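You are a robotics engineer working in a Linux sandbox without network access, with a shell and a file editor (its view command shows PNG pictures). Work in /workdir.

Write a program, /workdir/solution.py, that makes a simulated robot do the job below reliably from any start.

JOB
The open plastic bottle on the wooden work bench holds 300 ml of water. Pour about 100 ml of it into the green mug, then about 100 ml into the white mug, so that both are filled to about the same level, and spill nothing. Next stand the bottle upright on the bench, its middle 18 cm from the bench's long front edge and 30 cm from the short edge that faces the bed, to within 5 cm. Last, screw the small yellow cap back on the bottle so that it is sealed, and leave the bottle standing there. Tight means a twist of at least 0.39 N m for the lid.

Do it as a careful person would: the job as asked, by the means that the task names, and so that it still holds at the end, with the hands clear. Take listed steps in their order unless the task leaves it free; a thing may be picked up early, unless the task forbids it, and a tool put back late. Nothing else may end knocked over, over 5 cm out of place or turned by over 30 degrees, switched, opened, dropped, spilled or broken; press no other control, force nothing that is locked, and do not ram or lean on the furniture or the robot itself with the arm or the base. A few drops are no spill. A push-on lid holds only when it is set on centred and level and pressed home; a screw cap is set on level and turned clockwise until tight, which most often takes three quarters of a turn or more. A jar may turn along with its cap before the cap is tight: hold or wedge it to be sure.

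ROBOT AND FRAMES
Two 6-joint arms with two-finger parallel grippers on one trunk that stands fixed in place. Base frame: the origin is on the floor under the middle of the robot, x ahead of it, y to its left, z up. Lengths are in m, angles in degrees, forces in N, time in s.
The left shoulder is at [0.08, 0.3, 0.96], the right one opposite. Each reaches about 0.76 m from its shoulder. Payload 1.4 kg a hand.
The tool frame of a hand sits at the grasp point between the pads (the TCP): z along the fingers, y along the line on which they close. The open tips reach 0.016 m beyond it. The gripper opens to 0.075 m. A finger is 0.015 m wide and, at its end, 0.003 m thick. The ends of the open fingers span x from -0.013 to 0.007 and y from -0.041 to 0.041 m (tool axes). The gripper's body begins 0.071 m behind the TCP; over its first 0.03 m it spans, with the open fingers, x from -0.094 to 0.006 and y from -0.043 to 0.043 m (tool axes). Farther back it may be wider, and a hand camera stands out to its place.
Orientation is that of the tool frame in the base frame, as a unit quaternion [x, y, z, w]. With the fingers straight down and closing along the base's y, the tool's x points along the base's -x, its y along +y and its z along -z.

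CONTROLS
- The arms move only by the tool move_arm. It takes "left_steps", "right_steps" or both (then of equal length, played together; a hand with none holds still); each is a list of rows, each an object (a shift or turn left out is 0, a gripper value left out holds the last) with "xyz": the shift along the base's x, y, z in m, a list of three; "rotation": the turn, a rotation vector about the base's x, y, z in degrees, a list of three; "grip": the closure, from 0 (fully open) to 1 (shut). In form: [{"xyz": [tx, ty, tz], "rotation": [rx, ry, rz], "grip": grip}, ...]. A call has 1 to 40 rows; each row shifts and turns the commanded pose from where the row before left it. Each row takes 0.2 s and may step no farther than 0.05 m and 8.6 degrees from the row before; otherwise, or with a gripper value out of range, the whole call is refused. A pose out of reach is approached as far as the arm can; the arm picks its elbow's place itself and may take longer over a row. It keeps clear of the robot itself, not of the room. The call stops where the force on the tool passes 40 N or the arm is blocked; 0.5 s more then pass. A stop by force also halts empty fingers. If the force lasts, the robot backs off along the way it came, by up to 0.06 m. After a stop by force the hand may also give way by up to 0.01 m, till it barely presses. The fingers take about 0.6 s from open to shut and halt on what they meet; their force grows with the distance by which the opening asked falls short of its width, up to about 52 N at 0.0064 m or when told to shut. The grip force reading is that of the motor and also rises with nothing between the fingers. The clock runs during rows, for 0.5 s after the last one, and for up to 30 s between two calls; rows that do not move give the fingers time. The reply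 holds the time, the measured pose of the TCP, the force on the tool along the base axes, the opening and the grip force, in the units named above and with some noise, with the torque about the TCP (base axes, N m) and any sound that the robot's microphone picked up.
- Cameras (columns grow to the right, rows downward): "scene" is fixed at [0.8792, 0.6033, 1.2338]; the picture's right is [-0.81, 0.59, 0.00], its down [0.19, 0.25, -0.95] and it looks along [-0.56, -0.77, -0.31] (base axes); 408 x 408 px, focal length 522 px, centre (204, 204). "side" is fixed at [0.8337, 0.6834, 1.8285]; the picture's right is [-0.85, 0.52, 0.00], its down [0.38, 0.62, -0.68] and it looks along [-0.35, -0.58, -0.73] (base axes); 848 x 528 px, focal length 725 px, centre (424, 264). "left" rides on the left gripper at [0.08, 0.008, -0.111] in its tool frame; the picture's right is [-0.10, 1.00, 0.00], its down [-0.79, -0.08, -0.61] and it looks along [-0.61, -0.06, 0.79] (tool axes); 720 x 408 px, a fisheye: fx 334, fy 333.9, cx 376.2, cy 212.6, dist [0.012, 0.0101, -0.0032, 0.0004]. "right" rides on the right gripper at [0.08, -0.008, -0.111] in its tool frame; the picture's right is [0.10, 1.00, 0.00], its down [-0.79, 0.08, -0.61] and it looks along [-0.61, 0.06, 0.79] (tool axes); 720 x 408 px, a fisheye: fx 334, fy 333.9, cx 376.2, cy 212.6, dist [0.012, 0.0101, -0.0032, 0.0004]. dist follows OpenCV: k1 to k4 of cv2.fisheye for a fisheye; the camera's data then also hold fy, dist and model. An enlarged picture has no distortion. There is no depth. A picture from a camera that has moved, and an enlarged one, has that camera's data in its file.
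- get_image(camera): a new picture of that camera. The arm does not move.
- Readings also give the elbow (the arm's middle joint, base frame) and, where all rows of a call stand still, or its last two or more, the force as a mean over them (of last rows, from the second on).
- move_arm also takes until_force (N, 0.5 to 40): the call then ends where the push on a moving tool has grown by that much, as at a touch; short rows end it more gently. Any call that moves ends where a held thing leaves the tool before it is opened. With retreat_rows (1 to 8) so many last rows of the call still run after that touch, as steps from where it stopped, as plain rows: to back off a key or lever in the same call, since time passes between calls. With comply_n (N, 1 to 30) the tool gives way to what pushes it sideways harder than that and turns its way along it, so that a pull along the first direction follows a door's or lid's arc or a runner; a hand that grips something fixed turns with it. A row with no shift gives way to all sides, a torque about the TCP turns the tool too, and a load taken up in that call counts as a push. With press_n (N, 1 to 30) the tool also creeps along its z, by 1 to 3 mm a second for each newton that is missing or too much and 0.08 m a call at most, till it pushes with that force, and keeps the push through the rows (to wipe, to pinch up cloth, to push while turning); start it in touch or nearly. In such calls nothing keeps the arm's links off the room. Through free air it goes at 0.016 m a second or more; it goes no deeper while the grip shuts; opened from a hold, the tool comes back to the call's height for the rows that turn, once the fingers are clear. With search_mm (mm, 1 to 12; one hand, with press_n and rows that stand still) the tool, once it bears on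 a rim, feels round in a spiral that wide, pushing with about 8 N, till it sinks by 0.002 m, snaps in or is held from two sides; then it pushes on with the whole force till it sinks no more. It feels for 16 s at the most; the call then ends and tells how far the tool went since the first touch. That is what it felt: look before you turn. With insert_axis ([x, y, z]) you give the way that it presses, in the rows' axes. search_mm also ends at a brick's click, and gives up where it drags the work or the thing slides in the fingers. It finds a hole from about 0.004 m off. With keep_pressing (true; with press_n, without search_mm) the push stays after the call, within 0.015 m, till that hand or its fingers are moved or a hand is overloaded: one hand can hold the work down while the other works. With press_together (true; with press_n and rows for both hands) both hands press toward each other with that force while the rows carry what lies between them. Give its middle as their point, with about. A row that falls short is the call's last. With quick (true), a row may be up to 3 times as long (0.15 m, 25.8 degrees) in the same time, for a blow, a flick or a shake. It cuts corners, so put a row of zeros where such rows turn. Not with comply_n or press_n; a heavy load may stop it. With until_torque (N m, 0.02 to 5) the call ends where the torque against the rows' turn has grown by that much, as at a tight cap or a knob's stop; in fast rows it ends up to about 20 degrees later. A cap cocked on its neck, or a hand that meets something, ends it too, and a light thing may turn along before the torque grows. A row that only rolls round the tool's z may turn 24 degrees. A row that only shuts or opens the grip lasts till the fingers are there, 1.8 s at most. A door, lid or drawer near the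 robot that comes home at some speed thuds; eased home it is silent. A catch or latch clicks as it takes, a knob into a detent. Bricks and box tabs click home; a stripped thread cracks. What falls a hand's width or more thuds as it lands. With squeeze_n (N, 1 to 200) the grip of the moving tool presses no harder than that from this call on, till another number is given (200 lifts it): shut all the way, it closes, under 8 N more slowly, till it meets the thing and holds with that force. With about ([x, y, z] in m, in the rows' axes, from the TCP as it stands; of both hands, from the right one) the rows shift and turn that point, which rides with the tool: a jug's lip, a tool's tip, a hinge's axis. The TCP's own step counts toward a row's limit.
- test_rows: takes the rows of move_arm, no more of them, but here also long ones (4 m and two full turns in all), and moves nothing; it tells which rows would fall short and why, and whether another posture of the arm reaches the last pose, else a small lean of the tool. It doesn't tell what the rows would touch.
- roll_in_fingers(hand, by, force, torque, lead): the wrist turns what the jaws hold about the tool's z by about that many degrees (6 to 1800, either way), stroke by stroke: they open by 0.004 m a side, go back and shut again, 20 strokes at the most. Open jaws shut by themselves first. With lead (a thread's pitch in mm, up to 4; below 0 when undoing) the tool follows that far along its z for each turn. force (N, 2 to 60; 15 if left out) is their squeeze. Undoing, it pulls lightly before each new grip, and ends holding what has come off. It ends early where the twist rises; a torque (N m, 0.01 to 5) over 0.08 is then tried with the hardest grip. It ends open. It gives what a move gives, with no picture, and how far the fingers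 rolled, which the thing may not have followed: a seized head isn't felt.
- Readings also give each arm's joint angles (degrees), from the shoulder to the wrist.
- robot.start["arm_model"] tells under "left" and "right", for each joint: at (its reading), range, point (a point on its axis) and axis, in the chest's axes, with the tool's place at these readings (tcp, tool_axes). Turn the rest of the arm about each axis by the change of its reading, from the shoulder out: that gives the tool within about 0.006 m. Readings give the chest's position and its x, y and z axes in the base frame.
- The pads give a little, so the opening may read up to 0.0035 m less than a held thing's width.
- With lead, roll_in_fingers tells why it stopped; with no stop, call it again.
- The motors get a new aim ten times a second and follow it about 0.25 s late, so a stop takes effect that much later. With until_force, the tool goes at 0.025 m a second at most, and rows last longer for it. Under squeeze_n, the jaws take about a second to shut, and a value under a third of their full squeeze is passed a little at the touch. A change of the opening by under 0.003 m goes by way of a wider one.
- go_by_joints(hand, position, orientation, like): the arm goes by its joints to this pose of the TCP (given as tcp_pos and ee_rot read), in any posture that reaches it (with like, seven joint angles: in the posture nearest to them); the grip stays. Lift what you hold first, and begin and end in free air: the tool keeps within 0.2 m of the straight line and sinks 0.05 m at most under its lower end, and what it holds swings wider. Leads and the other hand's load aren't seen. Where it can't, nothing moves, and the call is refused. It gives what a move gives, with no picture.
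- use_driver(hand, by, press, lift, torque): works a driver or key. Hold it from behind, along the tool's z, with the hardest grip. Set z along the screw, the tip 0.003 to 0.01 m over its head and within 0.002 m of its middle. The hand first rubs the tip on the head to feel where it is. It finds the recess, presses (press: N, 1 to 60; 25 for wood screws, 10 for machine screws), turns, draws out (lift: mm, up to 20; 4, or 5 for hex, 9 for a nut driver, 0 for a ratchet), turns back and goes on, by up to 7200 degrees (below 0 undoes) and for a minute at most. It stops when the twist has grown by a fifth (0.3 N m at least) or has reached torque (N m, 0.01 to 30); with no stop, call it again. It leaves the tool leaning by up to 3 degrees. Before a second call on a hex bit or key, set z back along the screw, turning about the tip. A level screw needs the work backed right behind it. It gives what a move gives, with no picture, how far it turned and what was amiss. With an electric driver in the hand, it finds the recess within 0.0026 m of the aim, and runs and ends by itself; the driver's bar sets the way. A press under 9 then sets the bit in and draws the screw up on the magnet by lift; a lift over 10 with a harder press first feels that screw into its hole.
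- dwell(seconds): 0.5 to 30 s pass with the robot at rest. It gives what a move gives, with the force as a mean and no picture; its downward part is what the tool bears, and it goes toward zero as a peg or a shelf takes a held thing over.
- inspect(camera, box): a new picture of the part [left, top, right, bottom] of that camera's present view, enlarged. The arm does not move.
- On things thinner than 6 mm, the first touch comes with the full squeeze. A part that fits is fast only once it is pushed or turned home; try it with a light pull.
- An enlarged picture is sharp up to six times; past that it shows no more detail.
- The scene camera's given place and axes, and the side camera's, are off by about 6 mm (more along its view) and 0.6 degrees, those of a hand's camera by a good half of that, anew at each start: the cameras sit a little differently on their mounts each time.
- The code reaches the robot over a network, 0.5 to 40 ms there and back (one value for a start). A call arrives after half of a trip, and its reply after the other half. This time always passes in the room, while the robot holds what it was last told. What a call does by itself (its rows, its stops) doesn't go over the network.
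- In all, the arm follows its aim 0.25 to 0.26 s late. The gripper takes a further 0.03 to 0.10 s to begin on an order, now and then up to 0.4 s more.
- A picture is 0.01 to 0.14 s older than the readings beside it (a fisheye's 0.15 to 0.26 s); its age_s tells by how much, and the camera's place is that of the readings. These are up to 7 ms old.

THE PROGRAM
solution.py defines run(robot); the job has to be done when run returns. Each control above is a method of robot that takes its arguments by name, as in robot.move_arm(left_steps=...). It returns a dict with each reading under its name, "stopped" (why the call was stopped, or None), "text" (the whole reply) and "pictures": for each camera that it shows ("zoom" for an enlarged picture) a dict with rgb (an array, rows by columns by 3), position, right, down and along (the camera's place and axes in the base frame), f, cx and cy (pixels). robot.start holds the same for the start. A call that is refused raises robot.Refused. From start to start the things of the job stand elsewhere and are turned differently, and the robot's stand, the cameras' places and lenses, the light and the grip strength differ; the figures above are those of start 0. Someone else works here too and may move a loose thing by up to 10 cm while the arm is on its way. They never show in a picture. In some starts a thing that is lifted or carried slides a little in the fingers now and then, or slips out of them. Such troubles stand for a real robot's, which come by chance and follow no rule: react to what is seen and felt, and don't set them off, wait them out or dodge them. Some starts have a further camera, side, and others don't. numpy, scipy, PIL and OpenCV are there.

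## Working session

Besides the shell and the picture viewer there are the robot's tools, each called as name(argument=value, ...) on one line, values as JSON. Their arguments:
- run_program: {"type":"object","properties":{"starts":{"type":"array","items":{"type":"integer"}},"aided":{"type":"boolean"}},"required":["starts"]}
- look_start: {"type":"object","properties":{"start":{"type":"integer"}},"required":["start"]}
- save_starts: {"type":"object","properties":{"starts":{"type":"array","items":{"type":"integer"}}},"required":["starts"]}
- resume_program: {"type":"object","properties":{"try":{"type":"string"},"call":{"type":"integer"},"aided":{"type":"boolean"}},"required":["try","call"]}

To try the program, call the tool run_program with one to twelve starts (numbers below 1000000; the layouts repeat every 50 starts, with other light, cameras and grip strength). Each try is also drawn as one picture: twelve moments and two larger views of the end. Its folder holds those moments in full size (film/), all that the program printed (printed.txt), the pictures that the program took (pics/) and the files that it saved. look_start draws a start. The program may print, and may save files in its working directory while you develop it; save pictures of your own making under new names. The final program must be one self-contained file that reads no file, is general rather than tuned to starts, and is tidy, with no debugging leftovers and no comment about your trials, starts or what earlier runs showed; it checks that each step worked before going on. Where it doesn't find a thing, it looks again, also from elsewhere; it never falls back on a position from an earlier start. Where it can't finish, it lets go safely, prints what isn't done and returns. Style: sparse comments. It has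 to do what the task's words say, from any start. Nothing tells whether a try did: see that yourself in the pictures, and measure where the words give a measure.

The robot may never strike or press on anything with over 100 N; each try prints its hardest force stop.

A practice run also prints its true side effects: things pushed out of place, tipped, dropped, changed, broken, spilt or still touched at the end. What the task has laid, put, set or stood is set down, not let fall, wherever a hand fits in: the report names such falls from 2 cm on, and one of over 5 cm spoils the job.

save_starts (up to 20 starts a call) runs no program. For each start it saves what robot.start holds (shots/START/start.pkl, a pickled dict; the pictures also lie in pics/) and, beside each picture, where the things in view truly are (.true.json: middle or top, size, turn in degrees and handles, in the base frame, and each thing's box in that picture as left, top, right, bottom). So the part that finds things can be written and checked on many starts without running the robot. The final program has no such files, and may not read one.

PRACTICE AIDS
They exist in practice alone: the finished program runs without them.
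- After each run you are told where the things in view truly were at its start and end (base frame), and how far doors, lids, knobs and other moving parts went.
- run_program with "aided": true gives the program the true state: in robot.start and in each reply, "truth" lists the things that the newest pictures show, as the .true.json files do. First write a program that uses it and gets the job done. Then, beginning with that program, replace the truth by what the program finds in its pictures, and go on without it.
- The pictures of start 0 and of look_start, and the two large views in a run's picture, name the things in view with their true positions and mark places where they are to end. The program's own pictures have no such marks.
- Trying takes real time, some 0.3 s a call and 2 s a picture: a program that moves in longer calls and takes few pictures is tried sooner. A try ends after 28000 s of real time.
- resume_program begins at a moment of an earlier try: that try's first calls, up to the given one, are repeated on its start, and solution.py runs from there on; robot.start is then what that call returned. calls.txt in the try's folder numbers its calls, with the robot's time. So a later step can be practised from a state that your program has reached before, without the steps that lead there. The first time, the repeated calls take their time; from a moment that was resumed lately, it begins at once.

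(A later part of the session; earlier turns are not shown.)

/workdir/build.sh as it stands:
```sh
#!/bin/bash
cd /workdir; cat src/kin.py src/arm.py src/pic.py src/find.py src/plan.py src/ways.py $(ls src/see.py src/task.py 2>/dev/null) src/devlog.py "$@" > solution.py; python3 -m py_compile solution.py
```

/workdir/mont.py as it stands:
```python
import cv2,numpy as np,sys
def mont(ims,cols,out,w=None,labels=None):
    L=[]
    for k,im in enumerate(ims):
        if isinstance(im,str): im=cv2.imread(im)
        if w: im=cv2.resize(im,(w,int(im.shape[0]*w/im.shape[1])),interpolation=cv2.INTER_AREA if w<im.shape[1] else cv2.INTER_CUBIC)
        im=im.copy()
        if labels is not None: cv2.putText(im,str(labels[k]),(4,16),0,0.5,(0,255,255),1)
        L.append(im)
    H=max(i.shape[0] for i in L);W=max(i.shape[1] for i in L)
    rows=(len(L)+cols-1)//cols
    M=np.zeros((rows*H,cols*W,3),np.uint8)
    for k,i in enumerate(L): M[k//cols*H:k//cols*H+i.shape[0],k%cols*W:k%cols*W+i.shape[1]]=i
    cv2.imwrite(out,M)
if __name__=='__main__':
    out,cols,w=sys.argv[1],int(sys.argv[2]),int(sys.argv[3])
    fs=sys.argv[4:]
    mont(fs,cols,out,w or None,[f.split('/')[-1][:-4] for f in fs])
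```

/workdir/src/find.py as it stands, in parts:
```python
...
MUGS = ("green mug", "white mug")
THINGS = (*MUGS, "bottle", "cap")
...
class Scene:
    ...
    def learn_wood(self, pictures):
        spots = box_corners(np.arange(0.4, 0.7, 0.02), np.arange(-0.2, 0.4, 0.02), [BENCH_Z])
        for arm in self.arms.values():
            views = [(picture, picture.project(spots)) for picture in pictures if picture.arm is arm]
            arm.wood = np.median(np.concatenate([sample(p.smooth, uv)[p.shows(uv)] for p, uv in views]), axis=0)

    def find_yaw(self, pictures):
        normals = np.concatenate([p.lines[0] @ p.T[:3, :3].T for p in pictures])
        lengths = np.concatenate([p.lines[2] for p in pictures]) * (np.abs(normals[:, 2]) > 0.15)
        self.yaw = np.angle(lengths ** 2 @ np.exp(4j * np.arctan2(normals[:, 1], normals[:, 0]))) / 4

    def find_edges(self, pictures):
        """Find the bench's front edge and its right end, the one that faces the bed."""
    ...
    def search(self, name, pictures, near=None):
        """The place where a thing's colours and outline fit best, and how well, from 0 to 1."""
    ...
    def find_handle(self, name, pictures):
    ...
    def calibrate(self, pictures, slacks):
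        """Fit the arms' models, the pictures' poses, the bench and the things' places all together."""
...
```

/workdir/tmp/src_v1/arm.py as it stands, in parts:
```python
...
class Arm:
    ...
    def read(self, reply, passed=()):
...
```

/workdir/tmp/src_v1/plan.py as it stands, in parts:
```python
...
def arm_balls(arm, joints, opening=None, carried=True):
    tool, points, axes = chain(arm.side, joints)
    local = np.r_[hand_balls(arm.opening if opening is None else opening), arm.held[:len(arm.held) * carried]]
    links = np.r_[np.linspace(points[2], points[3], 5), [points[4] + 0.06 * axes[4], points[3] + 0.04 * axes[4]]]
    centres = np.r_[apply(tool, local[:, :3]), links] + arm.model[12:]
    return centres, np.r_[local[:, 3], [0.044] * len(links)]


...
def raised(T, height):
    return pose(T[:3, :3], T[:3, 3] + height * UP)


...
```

```bash
cd /workdir; cat src/plan.py src/ways.py src/devlog.py
```

```text
HOME = np.radians([0, 16, -17, 82, 0, 0])
JOINT_RESERVE = math.radians(2.5)


class Trouble(Exception):
    pass


def hand_balls(opening):
    """Balls (x, y, z, radius) in the tool frame that cover a gripper and its camera."""
    half = opening / 2
    finger = [(0.003, 0.0015, 0.012, 0.005), (-0.002, 0.003, 0.0, 0.01), (-0.004, 0.006, -0.02, 0.012),
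              (-0.025, 0.007, -0.022, 0.012), (-0.004, 0.01, -0.04, 0.012), (-0.045, 0.011, -0.04, 0.012)]
    finger += [(x, 0.014, -0.059, 0.015) for x in (-0.004, -0.03, -0.055, -0.08)]
    return np.array([(x, s * (half + y), z, r) for x, y, z, r in finger for s in (-1, 1)]
                    + [(x, y, -0.077, 0.015) for x in (-0.084, -0.044, -0.004) for y in (-0.033, 0.033)]
                    + [(-0.076, 0, -0.09, 0.022)] + [(-0.044, 0, z, 0.033) for z in (-0.11, -0.14, -0.175)]
                    + [(x, 0, -0.122, 0.011) for x in (0.0, 0.02, 0.04, 0.06)] + [(0.086, 0, -0.121, 0.021)])


def arm_balls(arm, joints, opening=None, carried=True):
    tool, points, axes = chain(arm.side, joints)
    local = np.r_[hand_balls(arm.opening if opening is None else opening), arm.held[:len(arm.held) * carried]]
    links = np.r_[np.linspace(points[2], points[3], 5), [points[4] + 0.06 * axes[4], points[3] + 0.04 * axes[4]]]
    centres = np.r_[apply(tool, local[:, :3]), links] + arm.model[12:]
    return centres, np.r_[local[:, 3], [0.044] * len(links)]


def gap_to_box(points, low, high):
    out = np.maximum(np.array(low) - points, points - np.array(high))
    return np.linalg.norm(out.clip(0), axis=1) + out.max(1).clip(None, 0)


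def gap_to_post(points, xy, radius, height):
    flat = np.c_[np.linalg.norm(points[:, :2] - xy, axis=1), points[:, 2]]
    return gap_to_box(flat, (-1, 0), (radius, BENCH_Z + height))


def blend(A, B, count):
    change = pose_difference(B, A)
    return [shifted(A, change * t) for t in np.linspace(0, 1, count + 1)[1:]]


def straight(*poses):
    """Poses about 1.5 cm or 5 degrees apart along straight lines through the given ones."""
    out = [poses[0]]
    for A, B in zip(poses, poses[1:]):
        change = pose_difference(B, A)
        out += blend(A, B, 1 + int(max(np.linalg.norm(change[:3]) / 0.09, np.linalg.norm(change[3:]) / 0.015)))
    return out


def raised(T, height):
    return pose(T[:3, :3], T[:3, 3] + height * UP)


class Body:
    """Moves the arms along paths of true joint angles and takes the hand cameras' pictures."""

    def __init__(self, robot):
        self.robot = robot
        self.arms = {side: Arm(side, robot.start) for side in SIDES}
        self.scene = Scene(self.arms)
        self.reply = robot.start

    def other(self, arm):
        return self.arms[OTHER[arm.side]]

    def send(self, aims, grip=None, **options):
        """Play motor angles, one row each; return why the move was stopped, or None."""
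        count = len(next(iter(aims.values())))
        for first in range(0, count, 40):
            rows = {}
            for arm, angles in aims.items():
                poses = [forward(arm.side, q) for q in [arm.aim, *angles[first:first + 40]]]
                steps = [pose_difference(B, A) for A, B in zip(poses, poses[1:])]
                rows[arm.side + "_steps"] = [{"xyz": s[3:].tolist(), "rotation": np.degrees(s[:3]).tolist(),
                                              **({} if grip is None else {"grip": float(grip)})} for s in steps]
            self.reply = self.robot.move_arm(**rows, **options)
            stopped = self.reply["stopped"]
            for arm in self.arms.values():
                played = aims[arm][first:first + 40] if arm in aims and not stopped else []
                arm.read(self.reply, played)
                if arm in aims:
                    arm.aim = arm.q.copy() if stopped else np.array(played[-1])
            self.robot.note(aim={a: self.arms[a].aim for a in SIDES}, tool={a: self.arms[a].tool for a in SIDES})  #DEV
            if stopped:
                return stopped
        return None

    def follow(self, paths, speed=1.0, grip=None, **options):
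        """Ease along paths of true joint angles, both arms together if both have one."""
        tracks = {}
        for arm, path in paths.items():
            angles = np.array([arm.aim] + [arm.motor_angles(q) for q in path])
            effort = (np.abs(np.diff(angles, axis=0)) @ [1.5, 1.2, 1.0, 0.8, 0.8, 0.8]) / (0.1 * speed)
            tracks[arm] = angles, np.r_[0, np.cumsum(effort + 1e-9)]
        count = max(1, int(0.6 * max(effort[-1] for _, effort in tracks.values())))
        while True:
            pace = np.minimum(np.minimum(np.arange(count), np.arange(count)[::-1]) + 1, 3)
            share = np.cumsum(pace) / pace.sum()
            aims = {arm: np.array([np.interp(share * effort[-1], effort, column) for column in angles.T]).T
                    for arm, (angles, effort) in tracks.items()}
            poses = [[forward(arm.side, q) for q in [arm.aim, *angles]] for arm, angles in aims.items()]
            steps = np.array([pose_difference(B, A) for line in poses for A, B in zip(line, line[1:])])
            excess = (np.linalg.norm(steps.reshape(-1, 2, 3), axis=2) / [0.145, 0.045]).max() / speed
            if excess <= 1:
                return self.send(aims, grip, **options)
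            count = math.ceil(count * excess)

    def move(self, arm, path, speed=1.0, grip=None):
        stopped = self.follow({arm: path}, speed, grip)
        if stopped:
            raise Trouble(f"the {arm.side} arm was stopped: {stopped}")

    def settle(self, arm, tool, within=0.001, tries=5):
        """Correct the command until the soft joints have truly brought the tool to its pose."""
        wanted = arm.joints_for(tool)
        for _ in range(tries):
            miss = pose_difference(tool, arm.tool)
            if wanted is None or max(np.linalg.norm(miss[3:]), 0.2 * np.linalg.norm(miss[:3])) < within:
                return
            nominal = arm.motor_angles(wanted)
            self.send({arm: [np.clip(arm.aim + 0.9 * (wanted - arm.joints), nominal - 0.09, nominal + 0.09)]})

    def set_grip(self, arm, opening, **options):
        self.send({arm: [arm.aim] * 2}, float(np.clip(1 - opening / 0.075, 0, 1)), **options)

    def wait(self, seconds):
        self.reply = self.robot.dwell(seconds=seconds)
        for arm in self.arms.values():
            arm.read(self.reply)

    def picture(self, arm):
        return Picture(self.robot.get_image(camera=arm.side)["pictures"][arm.side], arm, self.other(arm))

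    def close_up(self, arm, point, radius):
        data = self.robot.start["pictures"][arm.side]
        lens = Picture(data, arm, self.other(arm))
        lens.T = arm.tool @ arm.mount
        rows, cols = lens.rgb.shape[:2]
        half = min(radius * lens.focal[0] / np.linalg.norm(point - lens.eye), rows / 2 - 1)
        centre = np.clip(lens.project(point), half, [cols - half, rows - half])
        reply = self.robot.inspect(camera=arm.side, box=np.r_[centre - half, centre + half].round().tolist())
        return Picture(reply["pictures"]["zoom"], arm, self.other(arm))

    def clearance(self, arm, joints, ignore=(), opening=None, other_joints=None):
        """Smallest gap between an arm, with what it holds, and everything else."""
        scene, other = self.scene, self.other(arm)
        centres, radii = arm_balls(arm, joints, opening)
        local = (centres - scene.on_bench(0, 0)) @ rot_z(scene.yaw)
        gaps = {"bench": local[:, 2] + 0.01,
                "drawers": gap_to_box(local, (0.45, 0.0, 0.0), (1.0, 0.34, 0.21)),
                "back of the bench": gap_to_box(local, (0.56, -1.0, 0.0), (1.0, 2.0, 2.0)),
                "stand": gap_to_box(centres, (-1.0, -0.45, 0.0), (0.16, 0.45, 0.92)),
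                "mast": gap_to_post(centres, (0.0, 0.0), 0.05, 2.0)}
        for name, xy in scene.place.items():
            if name == "bottle":
                gaps[name] = np.minimum(gap_to_post(centres, xy, BOTTLE_RADIUS, 0.16),
                                        gap_to_post(centres, xy, 0.019, BOTTLE_HEIGHT + 0.004))
            elif name == "cap":
                gaps[name] = gap_to_post(centres, xy, CAP_RADIUS, CAP_HEIGHT)
            elif name in scene.handle:
                handle = xy + 0.058 * rot_z(scene.handle[name])[:2, 0]
                gaps[name] = np.minimum(gap_to_post(centres, xy, MUG_RADIUS, MUG_HEIGHT),
                                        gap_to_post(centres, handle, 0.02, 0.085))
            else:
                gaps[name] = gap_to_post(centres, xy, 0.078, MUG_HEIGHT)
        if "other arm" not in ignore:
            theirs, sizes = arm_balls(other, other.q + other.model[:6] if other_joints is None else other_joints)
            gaps["other arm"] = (np.linalg.norm(centres[:, None] - theirs, axis=2) - sizes).min(1) - 0.01
        return min(float((gap - radii).min()) for name, gap in gaps.items() if name not in ignore)

    def reserve(self, arm, joints):
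        return -math.pi if joints is None else joint_margin(joints - arm.model[:6])

    def trace(self, arm, poses):
        """Joint angles for a list of tool poses, or None if one of them is out of reach."""
        path = []
        for T in poses:
            path.append(arm.joints_for(T))
            if self.reserve(arm, path[-1]) < (JOINT_RESERVE if len(path) > 3 else 0):
                return None
        return path

    def is_clear(self, arm, path, gap=0.02, ignore=()):
        """Whether a path keeps the gap, or near its ends at least the gap that they have."""
        ends = [self.clearance(arm, q, ignore) - 0.004 for q in (path[0], path[-1])]
        for k, q in enumerate(path):
            needed = min(gap, ends[0] + 0.002 * k, ends[1] + 0.002 * (len(path) - 1 - k))
            if self.clearance(arm, q, ignore) < needed:
                return False
        return True

    def route(self, arm, goal):
        """A clear way by the joints, straight or over one or two other postures."""
        start = arm.joints
        lifts = [[q] + [j for j in (arm.joints_for(raised(arm.tool_at(q), h)) for h in (0.06, 0.12, 0.2))
                        if self.reserve(arm, j) > JOINT_RESERVE] for q in (start, goal)]
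        options = [[a, b] for a in lifts[0] for b in lifts[1]]
        options += [[a, HOME, b] for a, b in options]
        chance = np.random.default_rng(0)
        for k in range(300):
            via = (start + goal) / 2 + chance.normal(0, 0.15 + k / 500, 6)
            if self.reserve(arm, via) > JOINT_RESERVE:
                options.append([lifts[0][k % len(lifts[0])], via, lifts[1][k // 4 % len(lifts[1])]])
        options = [np.array([start, *vias, goal]) for vias in options]
        for corners in sorted(options, key=lambda c: np.linalg.norm(np.diff(c, axis=0), axis=1).sum()):
            path = [start] + [q for a, b in zip(corners, corners[1:])
                              for q in np.linspace(a, b, 1 + math.ceil(np.abs(b - a).max() / 0.05))[1:]]
            if self.is_clear(arm, path):
                return path
        raise Trouble(f"the {arm.side} arm has no clear way")

    def go(self, arm, goal, grip=None):
        self.move(arm, self.route(arm, goal)[1:] or [goal], grip=grip)

    def view_posture(self, arm, eye, target, roll=0.0, high=0.2):
        """Joint angles that put the hand camera at eye, with the target clear of the fingers."""
        d = np.asarray(target) - eye
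        look = rot_z(math.atan2(d[1], d[0])) @ rot_y(math.atan2(-d[2], math.hypot(d[0], d[1])))
        camera = look @ rot_x(roll) @ rot_y(-high) @ np.array([[0.0, 0, 1], [1, 0, 0], [0, 1, 0]])
        return arm.joints_for(pose(camera, eye) @ inverse(arm.mount))


GRIP_HEIGHT = 0.092
MOUTH_RADIUS = 0.012
FINGER_CORNER = np.array([0.007, 0.0, 0.016])
# Balls (height, radius) that cover the bottle.
BOTTLE_BALLS = np.array([(0.027, 0.037), (0.06, 0.035), (0.093, 0.035), (0.126, 0.034), (0.162, 0.025), (0.198, 0.02)])
POUR_TILTS = np.radians([90, 70, 80, 55, 0, 20, 40, 95])


def moved(T, shift):
    return pose(T[:3, :3], T[:3, 3] + shift)


def yaw_of(T):
    """The way a hand with level jaws points."""
    return math.atan2(-T[0, 1], T[1, 1])


def bottle_grip(xy, yaw, dip):
    beyond = 0.024 - 0.055 * dip
    return pose(heading(yaw, dip), standing(xy)[:3, 3] + rot_z(yaw) @ [beyond, 0, GRIP_HEIGHT])


def cap_grip(foot, yaw, dip):
    """Tool pose with the fingers' lowest corners beside the cap, just above its lower edge."""
    R = heading(yaw, dip)
    return pose(R, foot + rot_z(yaw) @ [0.001, 0, 0.002] - R @ FINGER_CORNER)


def backed_off(T, distance, height=0.0):
    return moved(T, rot_z(yaw_of(T)) @ [-distance, 0, height])


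def squared_up(hold):
    """A held thing's pose in the tool frame, turned about its own axis so that x follows the fingers."""
    z = hold[:3, 2]
    y = unit(np.cross(z, UP))
    return pose(np.c_[np.cross(y, z), y, z], hold[:3, 3])


def bottle_balls(hold):
    return np.c_[apply(hold, BOTTLE_BALLS[:, :1] * UP), BOTTLE_BALLS[:, 1]]


class PourWay:
    """How the bottle tips toward a mug: which way, with the hand on which side, and how high."""

    def __init__(self, mug, azimuth, spin, height):
        self.mug, self.azimuth, self.spin, self.height = mug, azimuth, spin, height

    def bottle(self, tilt):
        lip, waist = np.array([MOUTH_RADIUS, 0, BOTTLE_HEIGHT]), GRIP_HEIGHT * UP
        x = -0.008 - (rot_y(max(tilt, math.radians(55))) @ (lip - waist) + rot_y(tilt) @ waist)[0]
        z = max(MUG_HEIGHT + self.height - (rot_y(tilt) @ lip)[2], 0.02 + BOTTLE_RADIUS * math.sin(tilt))
        return standing(self.mug) @ pose(rot_z(self.azimuth), 0 * UP) @ pose(rot_y(tilt) @ rot_z(self.spin), [x, 0, z])


class Planner:
    """Chooses grips, ways and viewpoints that are in reach and clear."""

    def __init__(self, body):
        self.body, self.scene = body, body.scene

    def room(self, arm, poses, ignore, opening=None, least=0.0):
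        """Joint reserve and gap along some poses, or None where one of them is out of reach or blocked."""
        path, reserve, gap = [], math.pi, 1.0
        for T in poses:
            path.append(arm.joints_for(T))
            reserve = min(reserve, self.body.reserve(arm, path[-1]))
            if reserve < JOINT_RESERVE + 0.03:
                return None
        for joints in path:
            gap = min(gap, self.body.clearance(arm, joints, (*ignore, "other arm"), opening))
            if gap < least:
                return None
        return reserve, gap

    def bottle_grips(self, arm, xy, hold=None):
        """Tool poses round a bottle standing at xy, the best first; hold keeps the present grip."""
        options = []
        for turn in np.radians(np.arange(-90, 91, 10)):
            yaw = arm.bearing(xy) + turn
            grips = ([bottle_grip(xy, yaw, dip) for dip in np.radians([16, 23])] if hold is None else
                     [standing(xy) @ pose(rot_z(yaw), 0 * UP) @ inverse(hold)])
            for rank, T in enumerate(grips):
                room = self.room(arm, [T, backed_off(T, 0.075, 0.02), raised(T, 0.03)], ["bottle"], 0.075, 0.006)
                if room:
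                    options.append((min(room[0], 0.25) + 10 * min(room[1], 0.03) - 0.05 * abs(turn) - 0.03 * rank, T))
        return [T for _, T in sorted(options, key=lambda option: -option[0])]

    def cap_grips(self, arm):
        """Tool poses at the cap on the bench with their merits, the best first."""
        foot, options = standing(self.scene.place["cap"])[:3, 3], []
        for dip in np.radians(np.arange(31, 47, 3)):
            for turn in np.radians(np.arange(-60, 61, 6)):
                T = cap_grip(foot, arm.bearing(foot) + turn, dip)
                room = self.room(arm, [T, backed_off(T, 0.02, 0.03)], ["cap"], 0.055, 0.0085)
                if room:
                    options.append((min(room[0], 0.2) + 20 * room[1] - abs(dip - 0.7) - 0.05 * abs(turn), T))
        return sorted(options, key=lambda option: -option[0])

    def stroke(self, arm, foot, dip, holder_joints):
        """The widest range of yaws, highest first, over which a hand can turn a cap on the bottle."""
        yaws = arm.bearing(foot) + np.radians(np.arange(100, -101, -5))
        free = []
        for yaw in yaws:
            path = [arm.joints_for(raised(cap_grip(foot, yaw, dip), height)) for height in (0.0, 0.03)]
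            free.append(min(self.body.reserve(arm, q) for q in path) > 0.12 and
                        self.body.clearance(arm, path[0], ["bottle", "cap"], 0.05, holder_joints) > 0.0)
        runs, count = ndimage.label(free)
        return yaws[runs == 1 + np.bincount(runs)[1:].argmax()] if count else yaws[:0]

    def pour_ways(self, arm, name, hold):
        """Ways to pour into a mug with their merits, the best first."""
        options, held = [], arm.held
        arm.held = bottle_balls(hold)
        for azimuth in np.radians(np.arange(0, 360, 10)):
            for spin in np.radians([-90, -75, -60, -45, 45, 60, 75, 90]):
                for height in (0.03, 0.042, 0.054):
                    way = PourWay(self.scene.place[name], azimuth, spin, height)
                    room = self.room(arm, (way.bottle(t) @ inverse(hold) for t in POUR_TILTS), ["bottle"], 0.064, 0.007)
                    if room:
                        options.append((min(room[0], 0.25) + 12 * min(room[1], 0.018) - 7 * height, way))
        arm.held = held
        return sorted(options, key=lambda option: -option[0])

    def carry(self, arm, goal, ignore=()):
        """A clear path that keeps the hand as level as it is, as low and direct as may be."""
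        start = arm.tool
        middle = blend(start, goal, 2)[0]
        options = [(lift, shift) for lift in (0.0, 0.05, 0.11, 0.15) for shift in grid((-0.15, 0.16), (-0.15, 0.16), 0.05)]
        for lift, shift in sorted(options, key=lambda option: 1.5 * option[0] + np.linalg.norm(option[1])):
            level = max(min(start[2, 3], goal[2, 3]) + lift, start[2, 3], goal[2, 3])
            vias = [raised(T, level - T[2, 3]) for T in (start, moved(middle, [*shift, 0]), goal)]
            path = self.body.trace(arm, straight(start, *vias, goal))
            if path and self.body.is_clear(arm, path, 0.018, ignore):
                return path
        return None

    def viewpoint(self, arm, target, marks, elevations, distances, busy=()):
        """A posture from which the hand camera sees the marks, clear of the other arm in the busy postures."""
        body, other = self.body, self.body.other(arm)
        busy = [*busy, other.joints]
        centres, radii = (np.concatenate(part) for part in zip(*[arm_balls(other, q, carried=False) for q in busy]))
        best = (0.0, None)
        for rank, elevation in enumerate(np.radians(elevations)):
            for distance in distances:
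                for turn in np.radians(np.arange(-120, 121, 15)):
                    eye = target - distance * (rot_z(arm.bearing(target) + turn) @ rot_y(elevation))[:, 0]
                    sight = np.linspace(marks, [eye] * len(marks), 20)
                    free = (np.linalg.norm(sight[:, :, None] - centres, axis=3) > radii).all((0, 2)).mean()
                    for roll, high in ((0.0, 0.2), (0.0, 0.38), (-0.9, 0.25), (0.9, 0.25), (-1.7, 0.2), (1.7, 0.2)):
                        merit = 2 * free - 0.1 * rank - distance - 0.02 * abs(roll) - 0.03 * abs(turn)
                        joints = body.view_posture(arm, eye, target, roll, high) if merit > best[0] else None
                        if body.reserve(arm, joints) > 0.08 and all(
                                body.clearance(arm, joints, other_joints=q) > 0.02 for q in busy):
                            best = (merit, joints)
        return best[1]

import pickle
class Logged:
    def __init__(self, robot):
        self._r = robot; self.log = []; self.start = robot.start; self.Refused = robot.Refused
        self.log.append(('start', {}, self._strip(robot.start)))
    def _strip(self, o):
        d = {k: v for k, v in o.items() if k != 'pictures'}
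        d['pictures'] = {c: {a: b for a, b in p.items() if a != 'rgb'} for c, p in o.get('pictures', {}).items()}
        return d
    def __getattr__(self, name):
        f = getattr(self._r, name)
        def g(**kw):
            try:
                o = f(**kw)
            except self._r.Refused as e:
                self.log.append((name, kw, {'refused': str(e)})); raise
            self.log.append((name, kw, self._strip(o)))
            return o
        return g
    def note(self, **kw):
        self.log[-1][2].setdefault('notes', {}).update(kw)
    def save(self):
        pickle.dump(self.log, open('log.pkl', 'wb'))
    def checkpoint(self, name, obj, body):
        r = body.robot; body.robot = None; rep = body.reply; body.reply = None
        pickle.dump((obj, self.start), open(f'ck_{name}.pkl', 'wb')); body.robot = r; body.reply = rep
        print('ck', name, len(self.log) - 1)
```

```bash
cd /workdir; cat tmp/base.py; echo ------; cat tmp/exp4.py; echo -----; cat tmp/exp6.py; echo -----; cat dev.py; echo ----; cat tmp/fake.py; ls runs; ls tmp
```

```text
SURVEY = {
    "left": [[-12, -26, 7, 82, 24, 24], [-75, -30, 6, 77, 48, 73], [-63, -72, 55, 38, 44, 110], [-24, -3, 17, 36, 36, 111], [29, 25, -42, 79, -31, 111], [40, -32, 21, 64, -21, 82], [40, -57, 48, 49, -59, -103], [-19, -10, 8, 69, -35, -18]],
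    "right": [[59, -17, 9, 79, -34, 5], [51, -18, 22, 43, -57, -97], [97, -51, 30, 80, -71, -73], [-5, -57, 35, 60, -4, -75], [-16, 29, -42, 74, 18, -98], [-40, -1, 3, 63, 33, -102], [-12, -31, 21, 80, 41, -33], [-6, 4, 2, 81, 48, 37]]}
def run(robot):
    np.set_printoptions(precision=4,suppress=True,linewidth=170)
    robot=Logged(robot)
    try: main(robot)
    finally: robot.save()
def survey(B):
    arms=B.arms;S=B.scene;P=[]
    B.follow({a:B.trace(a,straight(a.tool,raised(a.tool,0.09)))+[HOME] for a in arms.values()})
    P+=[B.picture(a) for a in arms.values()]
    for k in range(8):
        B.follow({a:[np.radians(SURVEY[s][k])] for s,a in arms.items()})
        P+=[B.picture(a) for a in arms.values()]
    S.learn_wood(P);S.find_yaw(P);S.fit(P,[],[60,60,40,40,30,20,20,10,10,5,5,3],True);S.find_edges(P)
    print(*[round(S.search(n,P),2) for n in LOOKS])
    S.fit(P,list(LOOKS),[12,12,8,8,5,5,3,3,3],True)
    for n in list(LOOKS)[:2]: S.find_handle(n,P)
    print(*S.place.values())
    return P
def tr(B,name):
    for x in B.reply.get('truth',[]):
        if x['name']==name: return x
def line(B,a,T,speed=0.3,within=0.001):
    B.move(a,B.trace(a,straight(a.tool,T)),speed);B.settle(a,T,within)
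def show(B,a,tag):
    c,b=tr(B,'lid'),tr(B,'water bottle');o=B.other(a)
    print(tag,c and (c['centre'],c['yaw'],c['tilt']),b and (b['centre'],b['yaw'],b['tilt']),a.opening,a.force,a.torque[2],o.torque[2],*[f'{k}={v}' for k,v in B.reply.items() if 'sound' in k or k=='stopped' and v])
------
def main(robot):
    B=Body(robot);arms=B.arms;S=B.scene;PL=Planner(B)
    survey(B)
    a=arms['right'];o=arms['left'];name='green mug'
    B.go(o,HOME)
    T=PL.bottle_grips(a,S.place['bottle'])[0];pre=backed_off(T,0.075,0.02)
    B.go(a,a.joints_for(pre));B.settle(a,pre);B.picture(a)
    B.move(a,B.trace(a,straight(pre,backed_off(T,0.04))),0.5);B.settle(a,backed_off(T,0.04));B.picture(a)
    B.move(a,B.trace(a,straight(a.tool,T)),0.3);B.settle(a,T);B.picture(a)
    X=np.r_[S.place['bottle'],BENCH_Z+0.08];B.close_up(a,X,0.05)
    hold=squared_up(inverse(a.tool)@standing(S.place['bottle']));Xt=apply(inverse(a.tool),X)
    B.set_grip(a,0,squeeze_n=25);print(a.opening,a.squeeze);B.close_up(a,X,0.05)
    a.held=bottle_balls(hold);a.load=(0.32,apply(hold,0.06*UP));del S.place['bottle']
    B.move(a,B.trace(a,straight(a.tool,raised(T,0.025))),0.3);print('lift',a.tool[2,3]-T[2,3],a.opening,a.squeeze);B.settle(a,raised(T,0.025),0.002);B.close_up(a,apply(a.tool,Xt),0.05)
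    way=PL.pour_ways(a,name,hold)[0][1];print(np.degrees([way.azimuth,way.spin]),way.height)
    at=lambda d:way.bottle(math.radians(d))@inverse(hold)
    B.move(a,PL.carry(a,at(0)),0.6)
    M=np.r_[S.place[name],BENCH_Z+0.08]
    q=PL.viewpoint(o,M,M+box_corners((-.02,.02),(-.02,.02),(0.015,)),(65,58,50,45),(0.22,0.27,0.35),[a.joints_for(at(d)) for d in (0,30,60,75,90)])
    B.go(o,q);B.picture(o);B.close_up(o,M,0.065)
    B.move(a,B.trace(a,[at(d) for d in range(0,61,4)]),0.6)
    for d in (60,66,69,72,75,78,80,82,84,86,88,90,94):
        B.move(a,[a.joints_for(at(d))],0.15);t1=B.reply['text'];B.settle(a,at(d),0.0015,3)
        B.close_up(o,M,0.065);B.wait(4);B.close_up(o,M,0.065)
        Tb=a.tool@hold;print(d,round(math.degrees(math.acos(Tb[2,2])),2),B.reply['time'],a.force,[(x['centre'],x['tilt']) for x in B.reply.get('truth',[]) if x['name']=='water bottle'],apply(Tb,0.1065*UP),B.reply.get('sound'))
        if d in (60,80,90): B.picture(a);B.close_up(a,apply(a.tool,Xt),0.05)
    print(B.reply.keys())
-----
def main(robot):
    B=Body(robot);arms=B.arms;S=B.scene;PL=Planner(B)
    survey(B)
    a=arms['right'];c=arms['left']
    B.go(c,HOME)
    T=PL.bottle_grips(a,S.place['bottle'])[0];pre=backed_off(T,0.075,0.02)
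    B.go(a,a.joints_for(pre));line(B,a,backed_off(T,0.04));line(B,a,T)
    hold=squared_up(inverse(a.tool)@standing(S.place['bottle']))
    B.set_grip(a,0,squeeze_n=25);a.held=bottle_balls(hold);a.load=(0.32,apply(hold,0.06*UP));del S.place['bottle']
    line(B,a,raised(T,0.025),0.3,0.003)
    g=S.on_bench(.18,.3)[:2];dip=math.radians(40)
    T=max(PL.bottle_grips(a,g,hold),key=lambda T:len(PL.stroke(c,np.r_[g,0.96],dip,a.joints_for(T))))
    B.move(a,PL.carry(a,raised(T,0.025)),0.6);line(B,a,raised(T,0.006),0.2);line(B,a,raised(T,-0.001),0.1,0.002)
    a.load=NO_LOAD;a.held=a.held[:0];B.move(a,[a.joints_for(T)],0.1);B.set_grip(a,0.075);S.place['bottle']=g;B.set_grip(a,0,squeeze_n=200)
    T=PL.cap_grips(c)[0][1];yaw=yaw_of(T)
    B.go(c,c.joints_for(backed_off(T,0.04,0.06)));B.set_grip(c,0.055);B.picture(c);B.close_up(c,np.r_[S.place['cap'],0.766],0.035)
    line(B,c,backed_off(T,0.01,0.025));B.close_up(c,np.r_[S.place['cap'],0.77],0.035)
    line(B,c,raised(T,0.006));line(B,c,T,0.1);B.picture(c);B.close_up(c,np.r_[S.place['cap'],0.77],0.035)
    B.set_grip(c,0,squeeze_n=20);show(B,c,'grip');B.close_up(c,apply(c.tool,(0,0,0.01)),0.03)
    line(B,c,raised(T,0.03));show(B,c,'lift');B.close_up(c,apply(c.tool,(0,0,0.01)),0.03)
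    del S.place['cap'];yaws=PL.stroke(c,np.r_[g,0.96],dip,a.joints);print(np.degrees(yaws[[0,-1]]))
    T=cap_grip(np.r_[g,0.973+0.03],yaws[0],dip)
    B.go(c,c.joints_for(T));B.picture(c);T=raised(T,-0.022);line(B,c,T)
    for k in range(2):
        d=np.array(tr(B,'water bottle')['centre'])-tr(B,'lid')['centre']+[0,0,0.1065+0.0065+0.006];print(d)
        T=pose(T[:3,:3],c.tool[:3,3]+d);line(B,c,T);B.close_up(c,apply(c.tool,(0.008,0,0.018)),0.035)
    show(B,c,'above');robot.checkpoint('above',(B,T,yaws),B)
    for k in range(1,9):
        B.move(c,[c.joints_for(raised(T,-0.004*k))],0.1);show(B,c,f'{k} {c.tool[2,3]-T[2,3]:.4f}')
    B.close_up(c,apply(c.tool,(0.008,0,0.018)),0.035)
-----
import sys,glob,pickle,os
os.environ.setdefault('OPENBLAS_NUM_THREADS','1')
for f in ['kin','arm','pic','find','plan','ways','see','task']:
    if os.path.exists(f'/workdir/src/{f}.py'): exec(compile(open(f'/workdir/src/{f}.py').read(),f'/workdir/src/{f}.py','exec'))
from mont import mont
np.set_printoptions(precision=3,suppress=True,linewidth=170)
rad=np.radians;deg=np.degrees
def rgb(f): return cv2.cvtColor(cv2.imread(f),cv2.COLOR_BGR2RGB)
def bgr(p): return cv2.cvtColor(p.rgb.round().astype(np.uint8),cv2.COLOR_RGB2BGR)
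def load(run,upto=None):
    L=pickle.load(open(run+'/log.pkl','rb'));s=L[0][2]
    files=sorted((f for f in glob.glob(run+'/pics/*.png') if '/000_' not in f),key=lambda f:int(os.path.basename(f).split('_')[0]))
    arms={a:Arm(a,s) for a in SIDES};P=[];n=0;truth={}
    for k,(name,kw,o) in enumerate(L):
        if 'left_tcp_pos' in o:
            for a in SIDES: arms[a].read(o)
        if len(P)<2:
          for x in o.get('truth',[]):
            key={'water bottle':'bottle','lid':'cap','front of the bench':'bench'}.get(x['name'])
            if x['name']=='mug': key='green' if x['centre'][1]>0 else 'white'
            if key:
                x=dict(x)
                if x['name']=='mug': x['xy']=np.array(x['centre'][:2])-0.019*np.array([math.cos(rad(x['yaw'])),math.sin(rad(x['yaw']))])
                elif key!='bench': x['xy']=np.array(x['centre'][:2])
                truth.setdefault(key,x)
        if name in('get_image','inspect') and 'refused' not in o:
            a=kw['camera'];d=dict(list(o['pictures'].values())[0]);d['rgb']=rgb(files[n]);n+=1
            if a in SIDES:
                p=Picture(d,arms[a],arms[OTHER[a]]);p.call=k;p.truth=o.get('truth');p.file=files[n-1];p.notes=o.get('notes',{});P.append(p)
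                if len(P)==upto: break
    return arms,P,truth,L
def circle(c,r,n=60):
    t=np.linspace(0,2*np.pi,n);return np.array(c)+r*np.c_[np.cos(t),np.sin(t),0*t]
def draw(im,p,X,col=(0,0,255),k=1):
    cv2.polylines(im,[np.clip(((p.project(X)+.5)*k-.5)*16,-1e5,1e5).round().astype(np.int32)],False,col,1,cv2.LINE_AA,4)
def rect(p,T,rs,zs,ppm=4000,grid=0.01):
    """picture rectified on the tangent-silhouette surface of a solid of revolution with pose T"""
    e=apply(inverse(T),p.eye);D=math.hypot(*e[:2]);t=np.r_[e[:2]/D,0];s=np.cross(UP,t)
    r,z=np.meshgrid(np.arange(rs[0],rs[1],1/ppm),np.arange(zs[1],zs[0],-1/ppm))
    X=(r*np.sqrt(1-(r/D)**2))[...,None]*s+(r*r/D)[...,None]*t+z[...,None]*UP
    im=sample(bgr(p),p.project(apply(T,X))).copy()
    im=(255*(im/np.percentile(im,99.5)).clip(0,1)**0.9).astype(np.uint8)
    for zz in np.arange(math.ceil(zs[0]/grid)*grid,zs[1],grid):
        y=int(round((zs[1]-zz)*ppm));cv2.line(im,(0,y),(14,y),(0,255,255));cv2.line(im,(im.shape[1]-14,y),(im.shape[1],y),(0,255,255));cv2.putText(im,f'{zz*1000:.0f}',(15,y+4),0,0.4,(0,255,255))
    for rr in np.arange(math.ceil(rs[0]/grid)*grid,rs[1],grid):
        x=int(round((rr-rs[0])*ppm));cv2.line(im,(x,0),(x,10),(0,255,255));cv2.line(im,(x,im.shape[0]-10),(x,im.shape[0]),(0,255,255));cv2.putText(im,f'{rr*1000:.0f}',(x-8,24),0,0.35,(0,255,255))
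    return im
SL=np.array([12,12,8,8,5,5,2,2,2])/1000
def calibrate(arms,P,n=18):
    Q=P[:n];S=Scene(arms);S.learn_wood(Q);S.find_yaw(Q);S.calibrate(Q,np.geomspace(0.06,0.003,12));S.find_edges(Q);S.score={}
    for k in THINGS: S.place[k],S.score[k]=S.search(k,Q)
    S.calibrate(Q,SL)
    for p in P[n:]: p.T=p.arm.camera(p)[0]
    return S
def br(im,g=1.0):
    if not isinstance(im,np.ndarray): im=bgr(im)
    return (255*(im/np.percentile(im,99.7)).clip(0,1)**g).astype(np.uint8)
def plane(p,T,o,u,v,us,vs,ppm,grid=0.01,g=0.7):
    a,b=np.meshgrid(np.arange(*us,1/ppm),np.arange(*vs,1/ppm))
    im=br(sample(bgr(p),p.project(apply(T,np.array(o)+a[...,None]*np.array(u)+b[...,None]*np.array(v)))),g)
    for y in np.arange(math.ceil(vs[0]/grid)*grid,vs[1],grid):
        Y=int(round((y-vs[0])*ppm));cv2.putText(im,f'{y*1000:.0f}',(0,Y+4),0,0.35,(0,255,255))
        for x in np.arange(math.ceil(us[0]/grid)*grid,us[1],grid):
            X=int(round((x-us[0])*ppm));cv2.circle(im,(X,Y),1,(0,255,255),-1);cv2.putText(im,f'{x*1000:.0f}',(X-10,10),0,0.33,(0,255,255))
    return im
def hcat(ims,out='tmp/m.png'):
    H=max(a.shape[0] for a in ims);im=np.hstack([np.pad(x,((0,H-x.shape[0]),(0,0),(0,0))) for x in ims])
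    if out: cv2.imwrite(out,im)
    return im
def vcat(ims,out='tmp/m.png'):
    W=max(a.shape[1] for a in ims);cv2.imwrite(out,np.vstack([np.pad(x,((0,0),(0,W-x.shape[1]),(0,0))) for x in ims]))
KEY={'green mug':'green','white mug':'white','bottle':'bottle','cap':'cap'}
def overlay(p,name,T,slack=0,k=2,im=None):
    if im is None: im=cv2.resize(br(p,0.8),None,fx=k,fy=k,interpolation=cv2.INTER_CUBIC)
    for X,N,c in contours(name,T,p):
        o,w,seen,fits=p.match(X,N,c,slack)
        for a,b,ww,se,f in zip(p.project(X),p.project(X+N*o[:,None]),w,seen,fits):
            P2=lambda a:tuple(np.clip(((a+.5)*k-.5)*16,-1e6,1e6).round().astype(int))
            cv2.circle(im,P2(a),20,(0,255,0) if f else (0,0,255) if se else (255,0,0),-1,cv2.LINE_AA,4)
            if ww>0 and not f: cv2.line(im,P2(a),P2(b),(0,255,255),1,cv2.LINE_AA,4)
    return im
----
import json
def layout(i):
    o={}
    for f in glob.glob(f'shots/{i}/pics/*.true.json'):
        for x in json.load(open(f))['things']:
            if x['name']=='mug':
                n='green mug' if x['centre'][1]>0 else 'white mug';o[n]=np.array(x['centre'][:2])-0.019*rot_z(rad(x['yaw']))[:2,0];o[n+'h']=rad(x['yaw'])
            elif x['name']=='water bottle': o['bottle']=np.array(x['centre'][:2])
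            elif x['name']=='lid': o['cap']=np.array(x['centre'][:2])
            elif x['name']=='front of the bench': o['edges']=np.array(x['top'][:2])-[.13,.75]
    if 'edges' not in o and 'cap' in o: o['edges']=o['cap']-[.36,.38]
    if 'cap' not in o and 'edges' in o: o['cap']=o['edges']+[.36,.38]
    return o
class FakeRobot:
    start=pickle.load(open('shots/0/start.pkl','rb'))
def fake(i):
    B=Body(FakeRobot());o=layout(i);S=B.scene
    if len(o)<7: return None
    S.edges=o['edges']
    for n in THINGS: S.place[n]=o[n]
    for n in list(LOOKS)[:2]: S.handle[n]=o[n+'h']
    r=np.random.default_rng(i)
    for a in B.arms.values(): a.model[3:6]=rad(r.normal(0,2.2,3));a.q=HOME.copy()
    return B
def put(a,q): a.q=q-a.joint_error(q,a.load);a.aim=a.q.copy()
004_start4
004_start5
005_start0
005_start7
005_start9
006_start2
006_start21
006_start23
006_start30
006_start37
006_start48
007_start10
008_start10
009_start10
010_start6
011_start34
a.jpg
b.jpg
base.py
design.py
exp1.py
exp2.py
exp3.py
exp4.py
exp5.py
exp6.py
fake.py
fit.py
fit2.py
fit3.py
geo.py
m.png
mask_left.png
mask_right.png
pic_sift.py
sfm.py
src_v1
t1.py
t10.py
t11.py
t2.py
t3.py
t4.py
t5.py
t6.py
t7.py
t8.py
t9.py
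```

```bash
cd /workdir; ls runs/009_start10 runs/009_start10/film; python3 - <<'E'
import re
s=open('tmp/base.py').read()
a=s.index("    S.learn_wood(P)");b=s.index("    print(*S.place.values())")
s=s[:a]+"""    S.learn_wood(P);S.find_yaw(P);S.calibrate(P,np.geomspace(0.06,0.003,12));S.find_edges(P)
    for n in THINGS: S.place[n],sc=S.search(n,P)
    S.calibrate(P,np.array([12,12,8,8,5,5,2,2,2])/1000)
    for n in MUGS: S.find_handle(n,P)
"""+s[b:]
open('tmp/base.py','w').write(s)
E
./build.sh tmp/base.py tmp/exp6.py
```

```text
runs/009_start10:
calls.txt
film
film.png
log.pkl
pics
printed.txt
solution.py

runs/009_start10/film:
00_0s.png
01_14s.png
02_36s.png
03_48s.png
04_60s.png
05_74s.png
06_94s.png
07_108s.png
08_122s.png
09_136s.png
10_160s.png
11_175s.png
```

View /workdir/start0/pics/000_side.png

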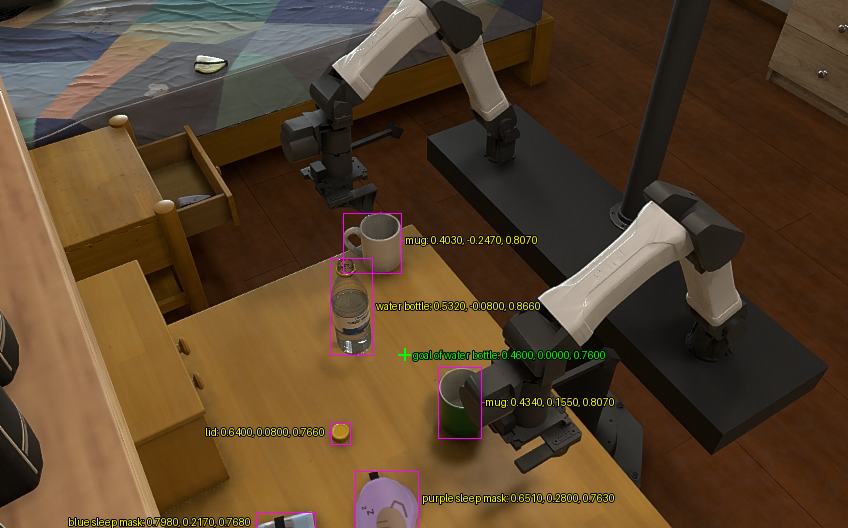

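run_program(starts=[0], aided=true)

```text
start 0: the program crashed; ended at 69 s after 37 calls; force stops 0; side effects: water bottle is still touched; picture: runs/012_start0/film.png
truly, at the start (base frame, m): water bottle middle [0.532, -0.08, 0.866], turned -166.0 degrees; mug middle [0.434, 0.155, 0.807], turned -171.0 degrees; mug middle [0.403, -0.247, 0.807], turned -35.0 degrees; front of the bench top [0.41, 0.45, 0.76], turned -90.0 degrees; purple sleep mask middle [0.651, 0.28, 0.763], its own corners [[0.619, 0.355, 0.763], [0.591, 0.224, 0.763], [0.678, 0.208, 0.763], [0.705, 0.335, 0.763]], 91% lying open; lid middle [0.64, 0.08, 0.766], turned -90.0 degrees; purple sleep mask middle [0.646, 0.55, 0.763], its own corners [[0.59, 0.61, 0.763], [0.609, 0.478, 0.763], [0.696, 0.491, 0.763], [0.678, 0.62, 0.763]], 91% lying open; blue sleep mask middle [0.798, 0.217, 0.768], its own corners [[0.847, 0.219, 0.763], [0.847, 0.219, 0.768], [0.762, 0.24, 0.768], [0.762, 0.241, 0.763]], 46% lying open
truly, at the end (base frame, m): water bottle middle [0.531, -0.08, 0.891], turned -166.0 degrees; mug middle [0.434, 0.155, 0.807], turned -171.0 degrees; mug middle [0.403, -0.247, 0.807], turned -35.0 degrees; lid middle [0.64, 0.08, 0.766], turned -90.0 degrees; purple sleep mask middle [0.651, 0.28, 0.763], its own corners [[0.619, 0.355, 0.763], [0.591, 0.224, 0.763], [0.678, 0.208, 0.763], [0.705, 0.335, 0.763]], 91% lying open; upper mask drawer middle [0.926, -0.105, 0.898], slid to 0.0 (shut 0.0, open 0.17); lower mask drawer middle [0.926, -0.105, 0.801], slid to 0.0 (shut 0.0, open 0.17); blue sleep mask middle [0.798, 0.217, 0.768], its own corners [[0.847, 0.219, 0.763], [0.847, 0.219, 0.768], [0.762, 0.24, 0.768], [0.762, 0.241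, 0.763]], 46% lying open; small chest of drawers middle [0.945, -0.105, 0.863], turned -90.0 degrees
truly, parts that move: right bench drawer slides from 0 (shut) to 390 (open) mm: 0 at the start, 0 to 0 on the way, 0 at the end; upper mask drawer slides from 0 (shut) to 170 (open) mm: 0 at the start, 0 to 0 on the way, 0 at the end; lower mask drawer slides from 0 (shut) to 170 (open) mm: 0 at the start, 0 to 0 on the way, 0 at the end
[0.4529 0.158 ] [ 0.3895 -0.238 ] [ 0.5335 -0.0801] [0.6397 0.0804]
Traceback (most recent call last):
  File "solution.py", line 1141, in run
    try: main(robot)
         ~~~~^^^^^^^
  File "solution.py", line 1175, in main
    T=max(PL.bottle_grips(a,g,hold),key=lambda T:len(PL.stroke(c,np.r_[g,0.96],dip,a.joints_for(T))))
ValueError: max() iterable argument is empty
```

```bash
cd /workdir; python3 - <<'E'
s=open('src/plan.py').read()
s=s.replace("centres, radii = arm_balls(arm, joints, opening)\n","centres, radii = arm_balls(arm, joints, opening, \"load\" not in ignore)\n")
open('src/plan.py','w').write(s)
s=open('src/ways.py').read()
s=s.replace('raised(T, 0.03)], ["bottle"], 0.075, 0.006)','raised(T, 0.03)], ["bottle", "load"], 0.075, 0.006)')
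open('src/ways.py','w').write(s)
E
./build.sh tmp/base.py tmp/exp6.py
```

```text
(no output)
```

run_program(starts=[0], aided=true)

```text
start 0: the program crashed; ended at 115 s after 83 calls; force stops 0; side effects: water bottle is still touched; water bottle/cap is still touched; picture: runs/013_start0/film.png
truly, at the start (base frame, m): water bottle middle [0.532, -0.08, 0.866], turned -166.0 degrees; mug middle [0.434, 0.155, 0.807], turned -171.0 degrees; mug middle [0.403, -0.247, 0.807], turned -35.0 degrees; front of the bench top [0.41, 0.45, 0.76], turned -90.0 degrees; purple sleep mask middle [0.651, 0.28, 0.763], its own corners [[0.619, 0.355, 0.763], [0.591, 0.224, 0.763], [0.678, 0.208, 0.763], [0.705, 0.335, 0.763]], 91% lying open; lid middle [0.64, 0.08, 0.766], turned -90.0 degrees; purple sleep mask middle [0.646, 0.55, 0.763], its own corners [[0.59, 0.61, 0.763], [0.609, 0.478, 0.763], [0.696, 0.491, 0.763], [0.678, 0.62, 0.763]], 91% lying open; blue sleep mask middle [0.798, 0.217, 0.768], its own corners [[0.847, 0.219, 0.763], [0.847, 0.219, 0.768], [0.762, 0.24, 0.768], [0.762, 0.241, 0.763]], 46% lying open
truly, at the end (base frame, m): water bottle middle [0.461, 0.001, 0.866], turned -144.0 degrees; mug middle [0.434, 0.155, 0.807], turned -171.0 degrees; mug middle [0.403, -0.247, 0.807], turned -35.0 degrees; front of the bench top [0.41, 0.45, 0.76], turned -90.0 degrees; lid middle [0.461, 0.001, 0.985], turned -122.0 degrees; purple sleep mask middle [0.651, 0.28, 0.763], its own corners [[0.619, 0.355, 0.763], [0.591, 0.224, 0.763], [0.678, 0.208, 0.763], [0.705, 0.335, 0.763]], 91% lying open; blue sleep mask middle [0.798, 0.217, 0.768], its own corners [[0.847, 0.219, 0.763], [0.847, 0.219, 0.768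], [0.762, 0.24, 0.768], [0.762, 0.241, 0.763]], 46% lying open
truly, parts that move: right bench drawer slides from 0 (shut) to 390 (open) mm: 0 at the start, 0 to 0 on the way, 0 at the end; upper mask drawer slides from 0 (shut) to 170 (open) mm: 0 at the start, 0 to 0 on the way, 0 at the end; lower mask drawer slides from 0 (shut) to 170 (open) mm: 0 at the start, 0 to 0 on the way, 0 at the end
[0.4519 0.1575] [ 0.3886 -0.2375] [ 0.5322 -0.0803] [0.6384 0.0797]
grip ([0.638, 0.078, 0.767], -90.0, 0) ([0.461, 0.001, 0.866], -144.0, 0) 0.0307 [-3.7  0.6  2.3] 0.05 0.04
lift ([0.639, 0.079, 0.796], -90.0, 0) ([0.461, 0.001, 0.866], -144.0, 0) 0.0307 [ 9.3 -2.3 -4. ] 0.0 -0.04
[ -76.7102 -101.7102]
[ 0.001  0.002 -0.006]
[0. 0. 0.]
above ([0.461, 0.001, 0.985], -122.0, 0) ([0.461, 0.001, 0.866], -144.0, 0) 0.0307 [ 2.  -0.5  2. ] -0.01 -0.04
Traceback (most recent call last):
  File "solution.py", line 1141, in run
    try: main(robot)
         ~~~~^^^^^^^
  File "solution.py", line 1190, in main
    show(B,c,'above');robot.checkpoint('above',(B,T,yaws),B)
                      ~~~~~~~~~~~~~~~~^^^^^^^^^^^^^^^^^^^^^^
  File "solution.py", line 1132, in checkpoint
    pickle.dump((obj, self.start), open(f'ck_{name}.pkl', 'wb')); body.robot = r; body.reply = rep
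    ~~~~~~~~~~~^^^^^^^^^^^^^^^^^^^^^^^^^^^^^^^^^^^^^^^^^^^^^^^^^
_pickle.PicklingError: Can't pickle <class '<run_path>.Body'>: import of module '<run_path>' failed
```

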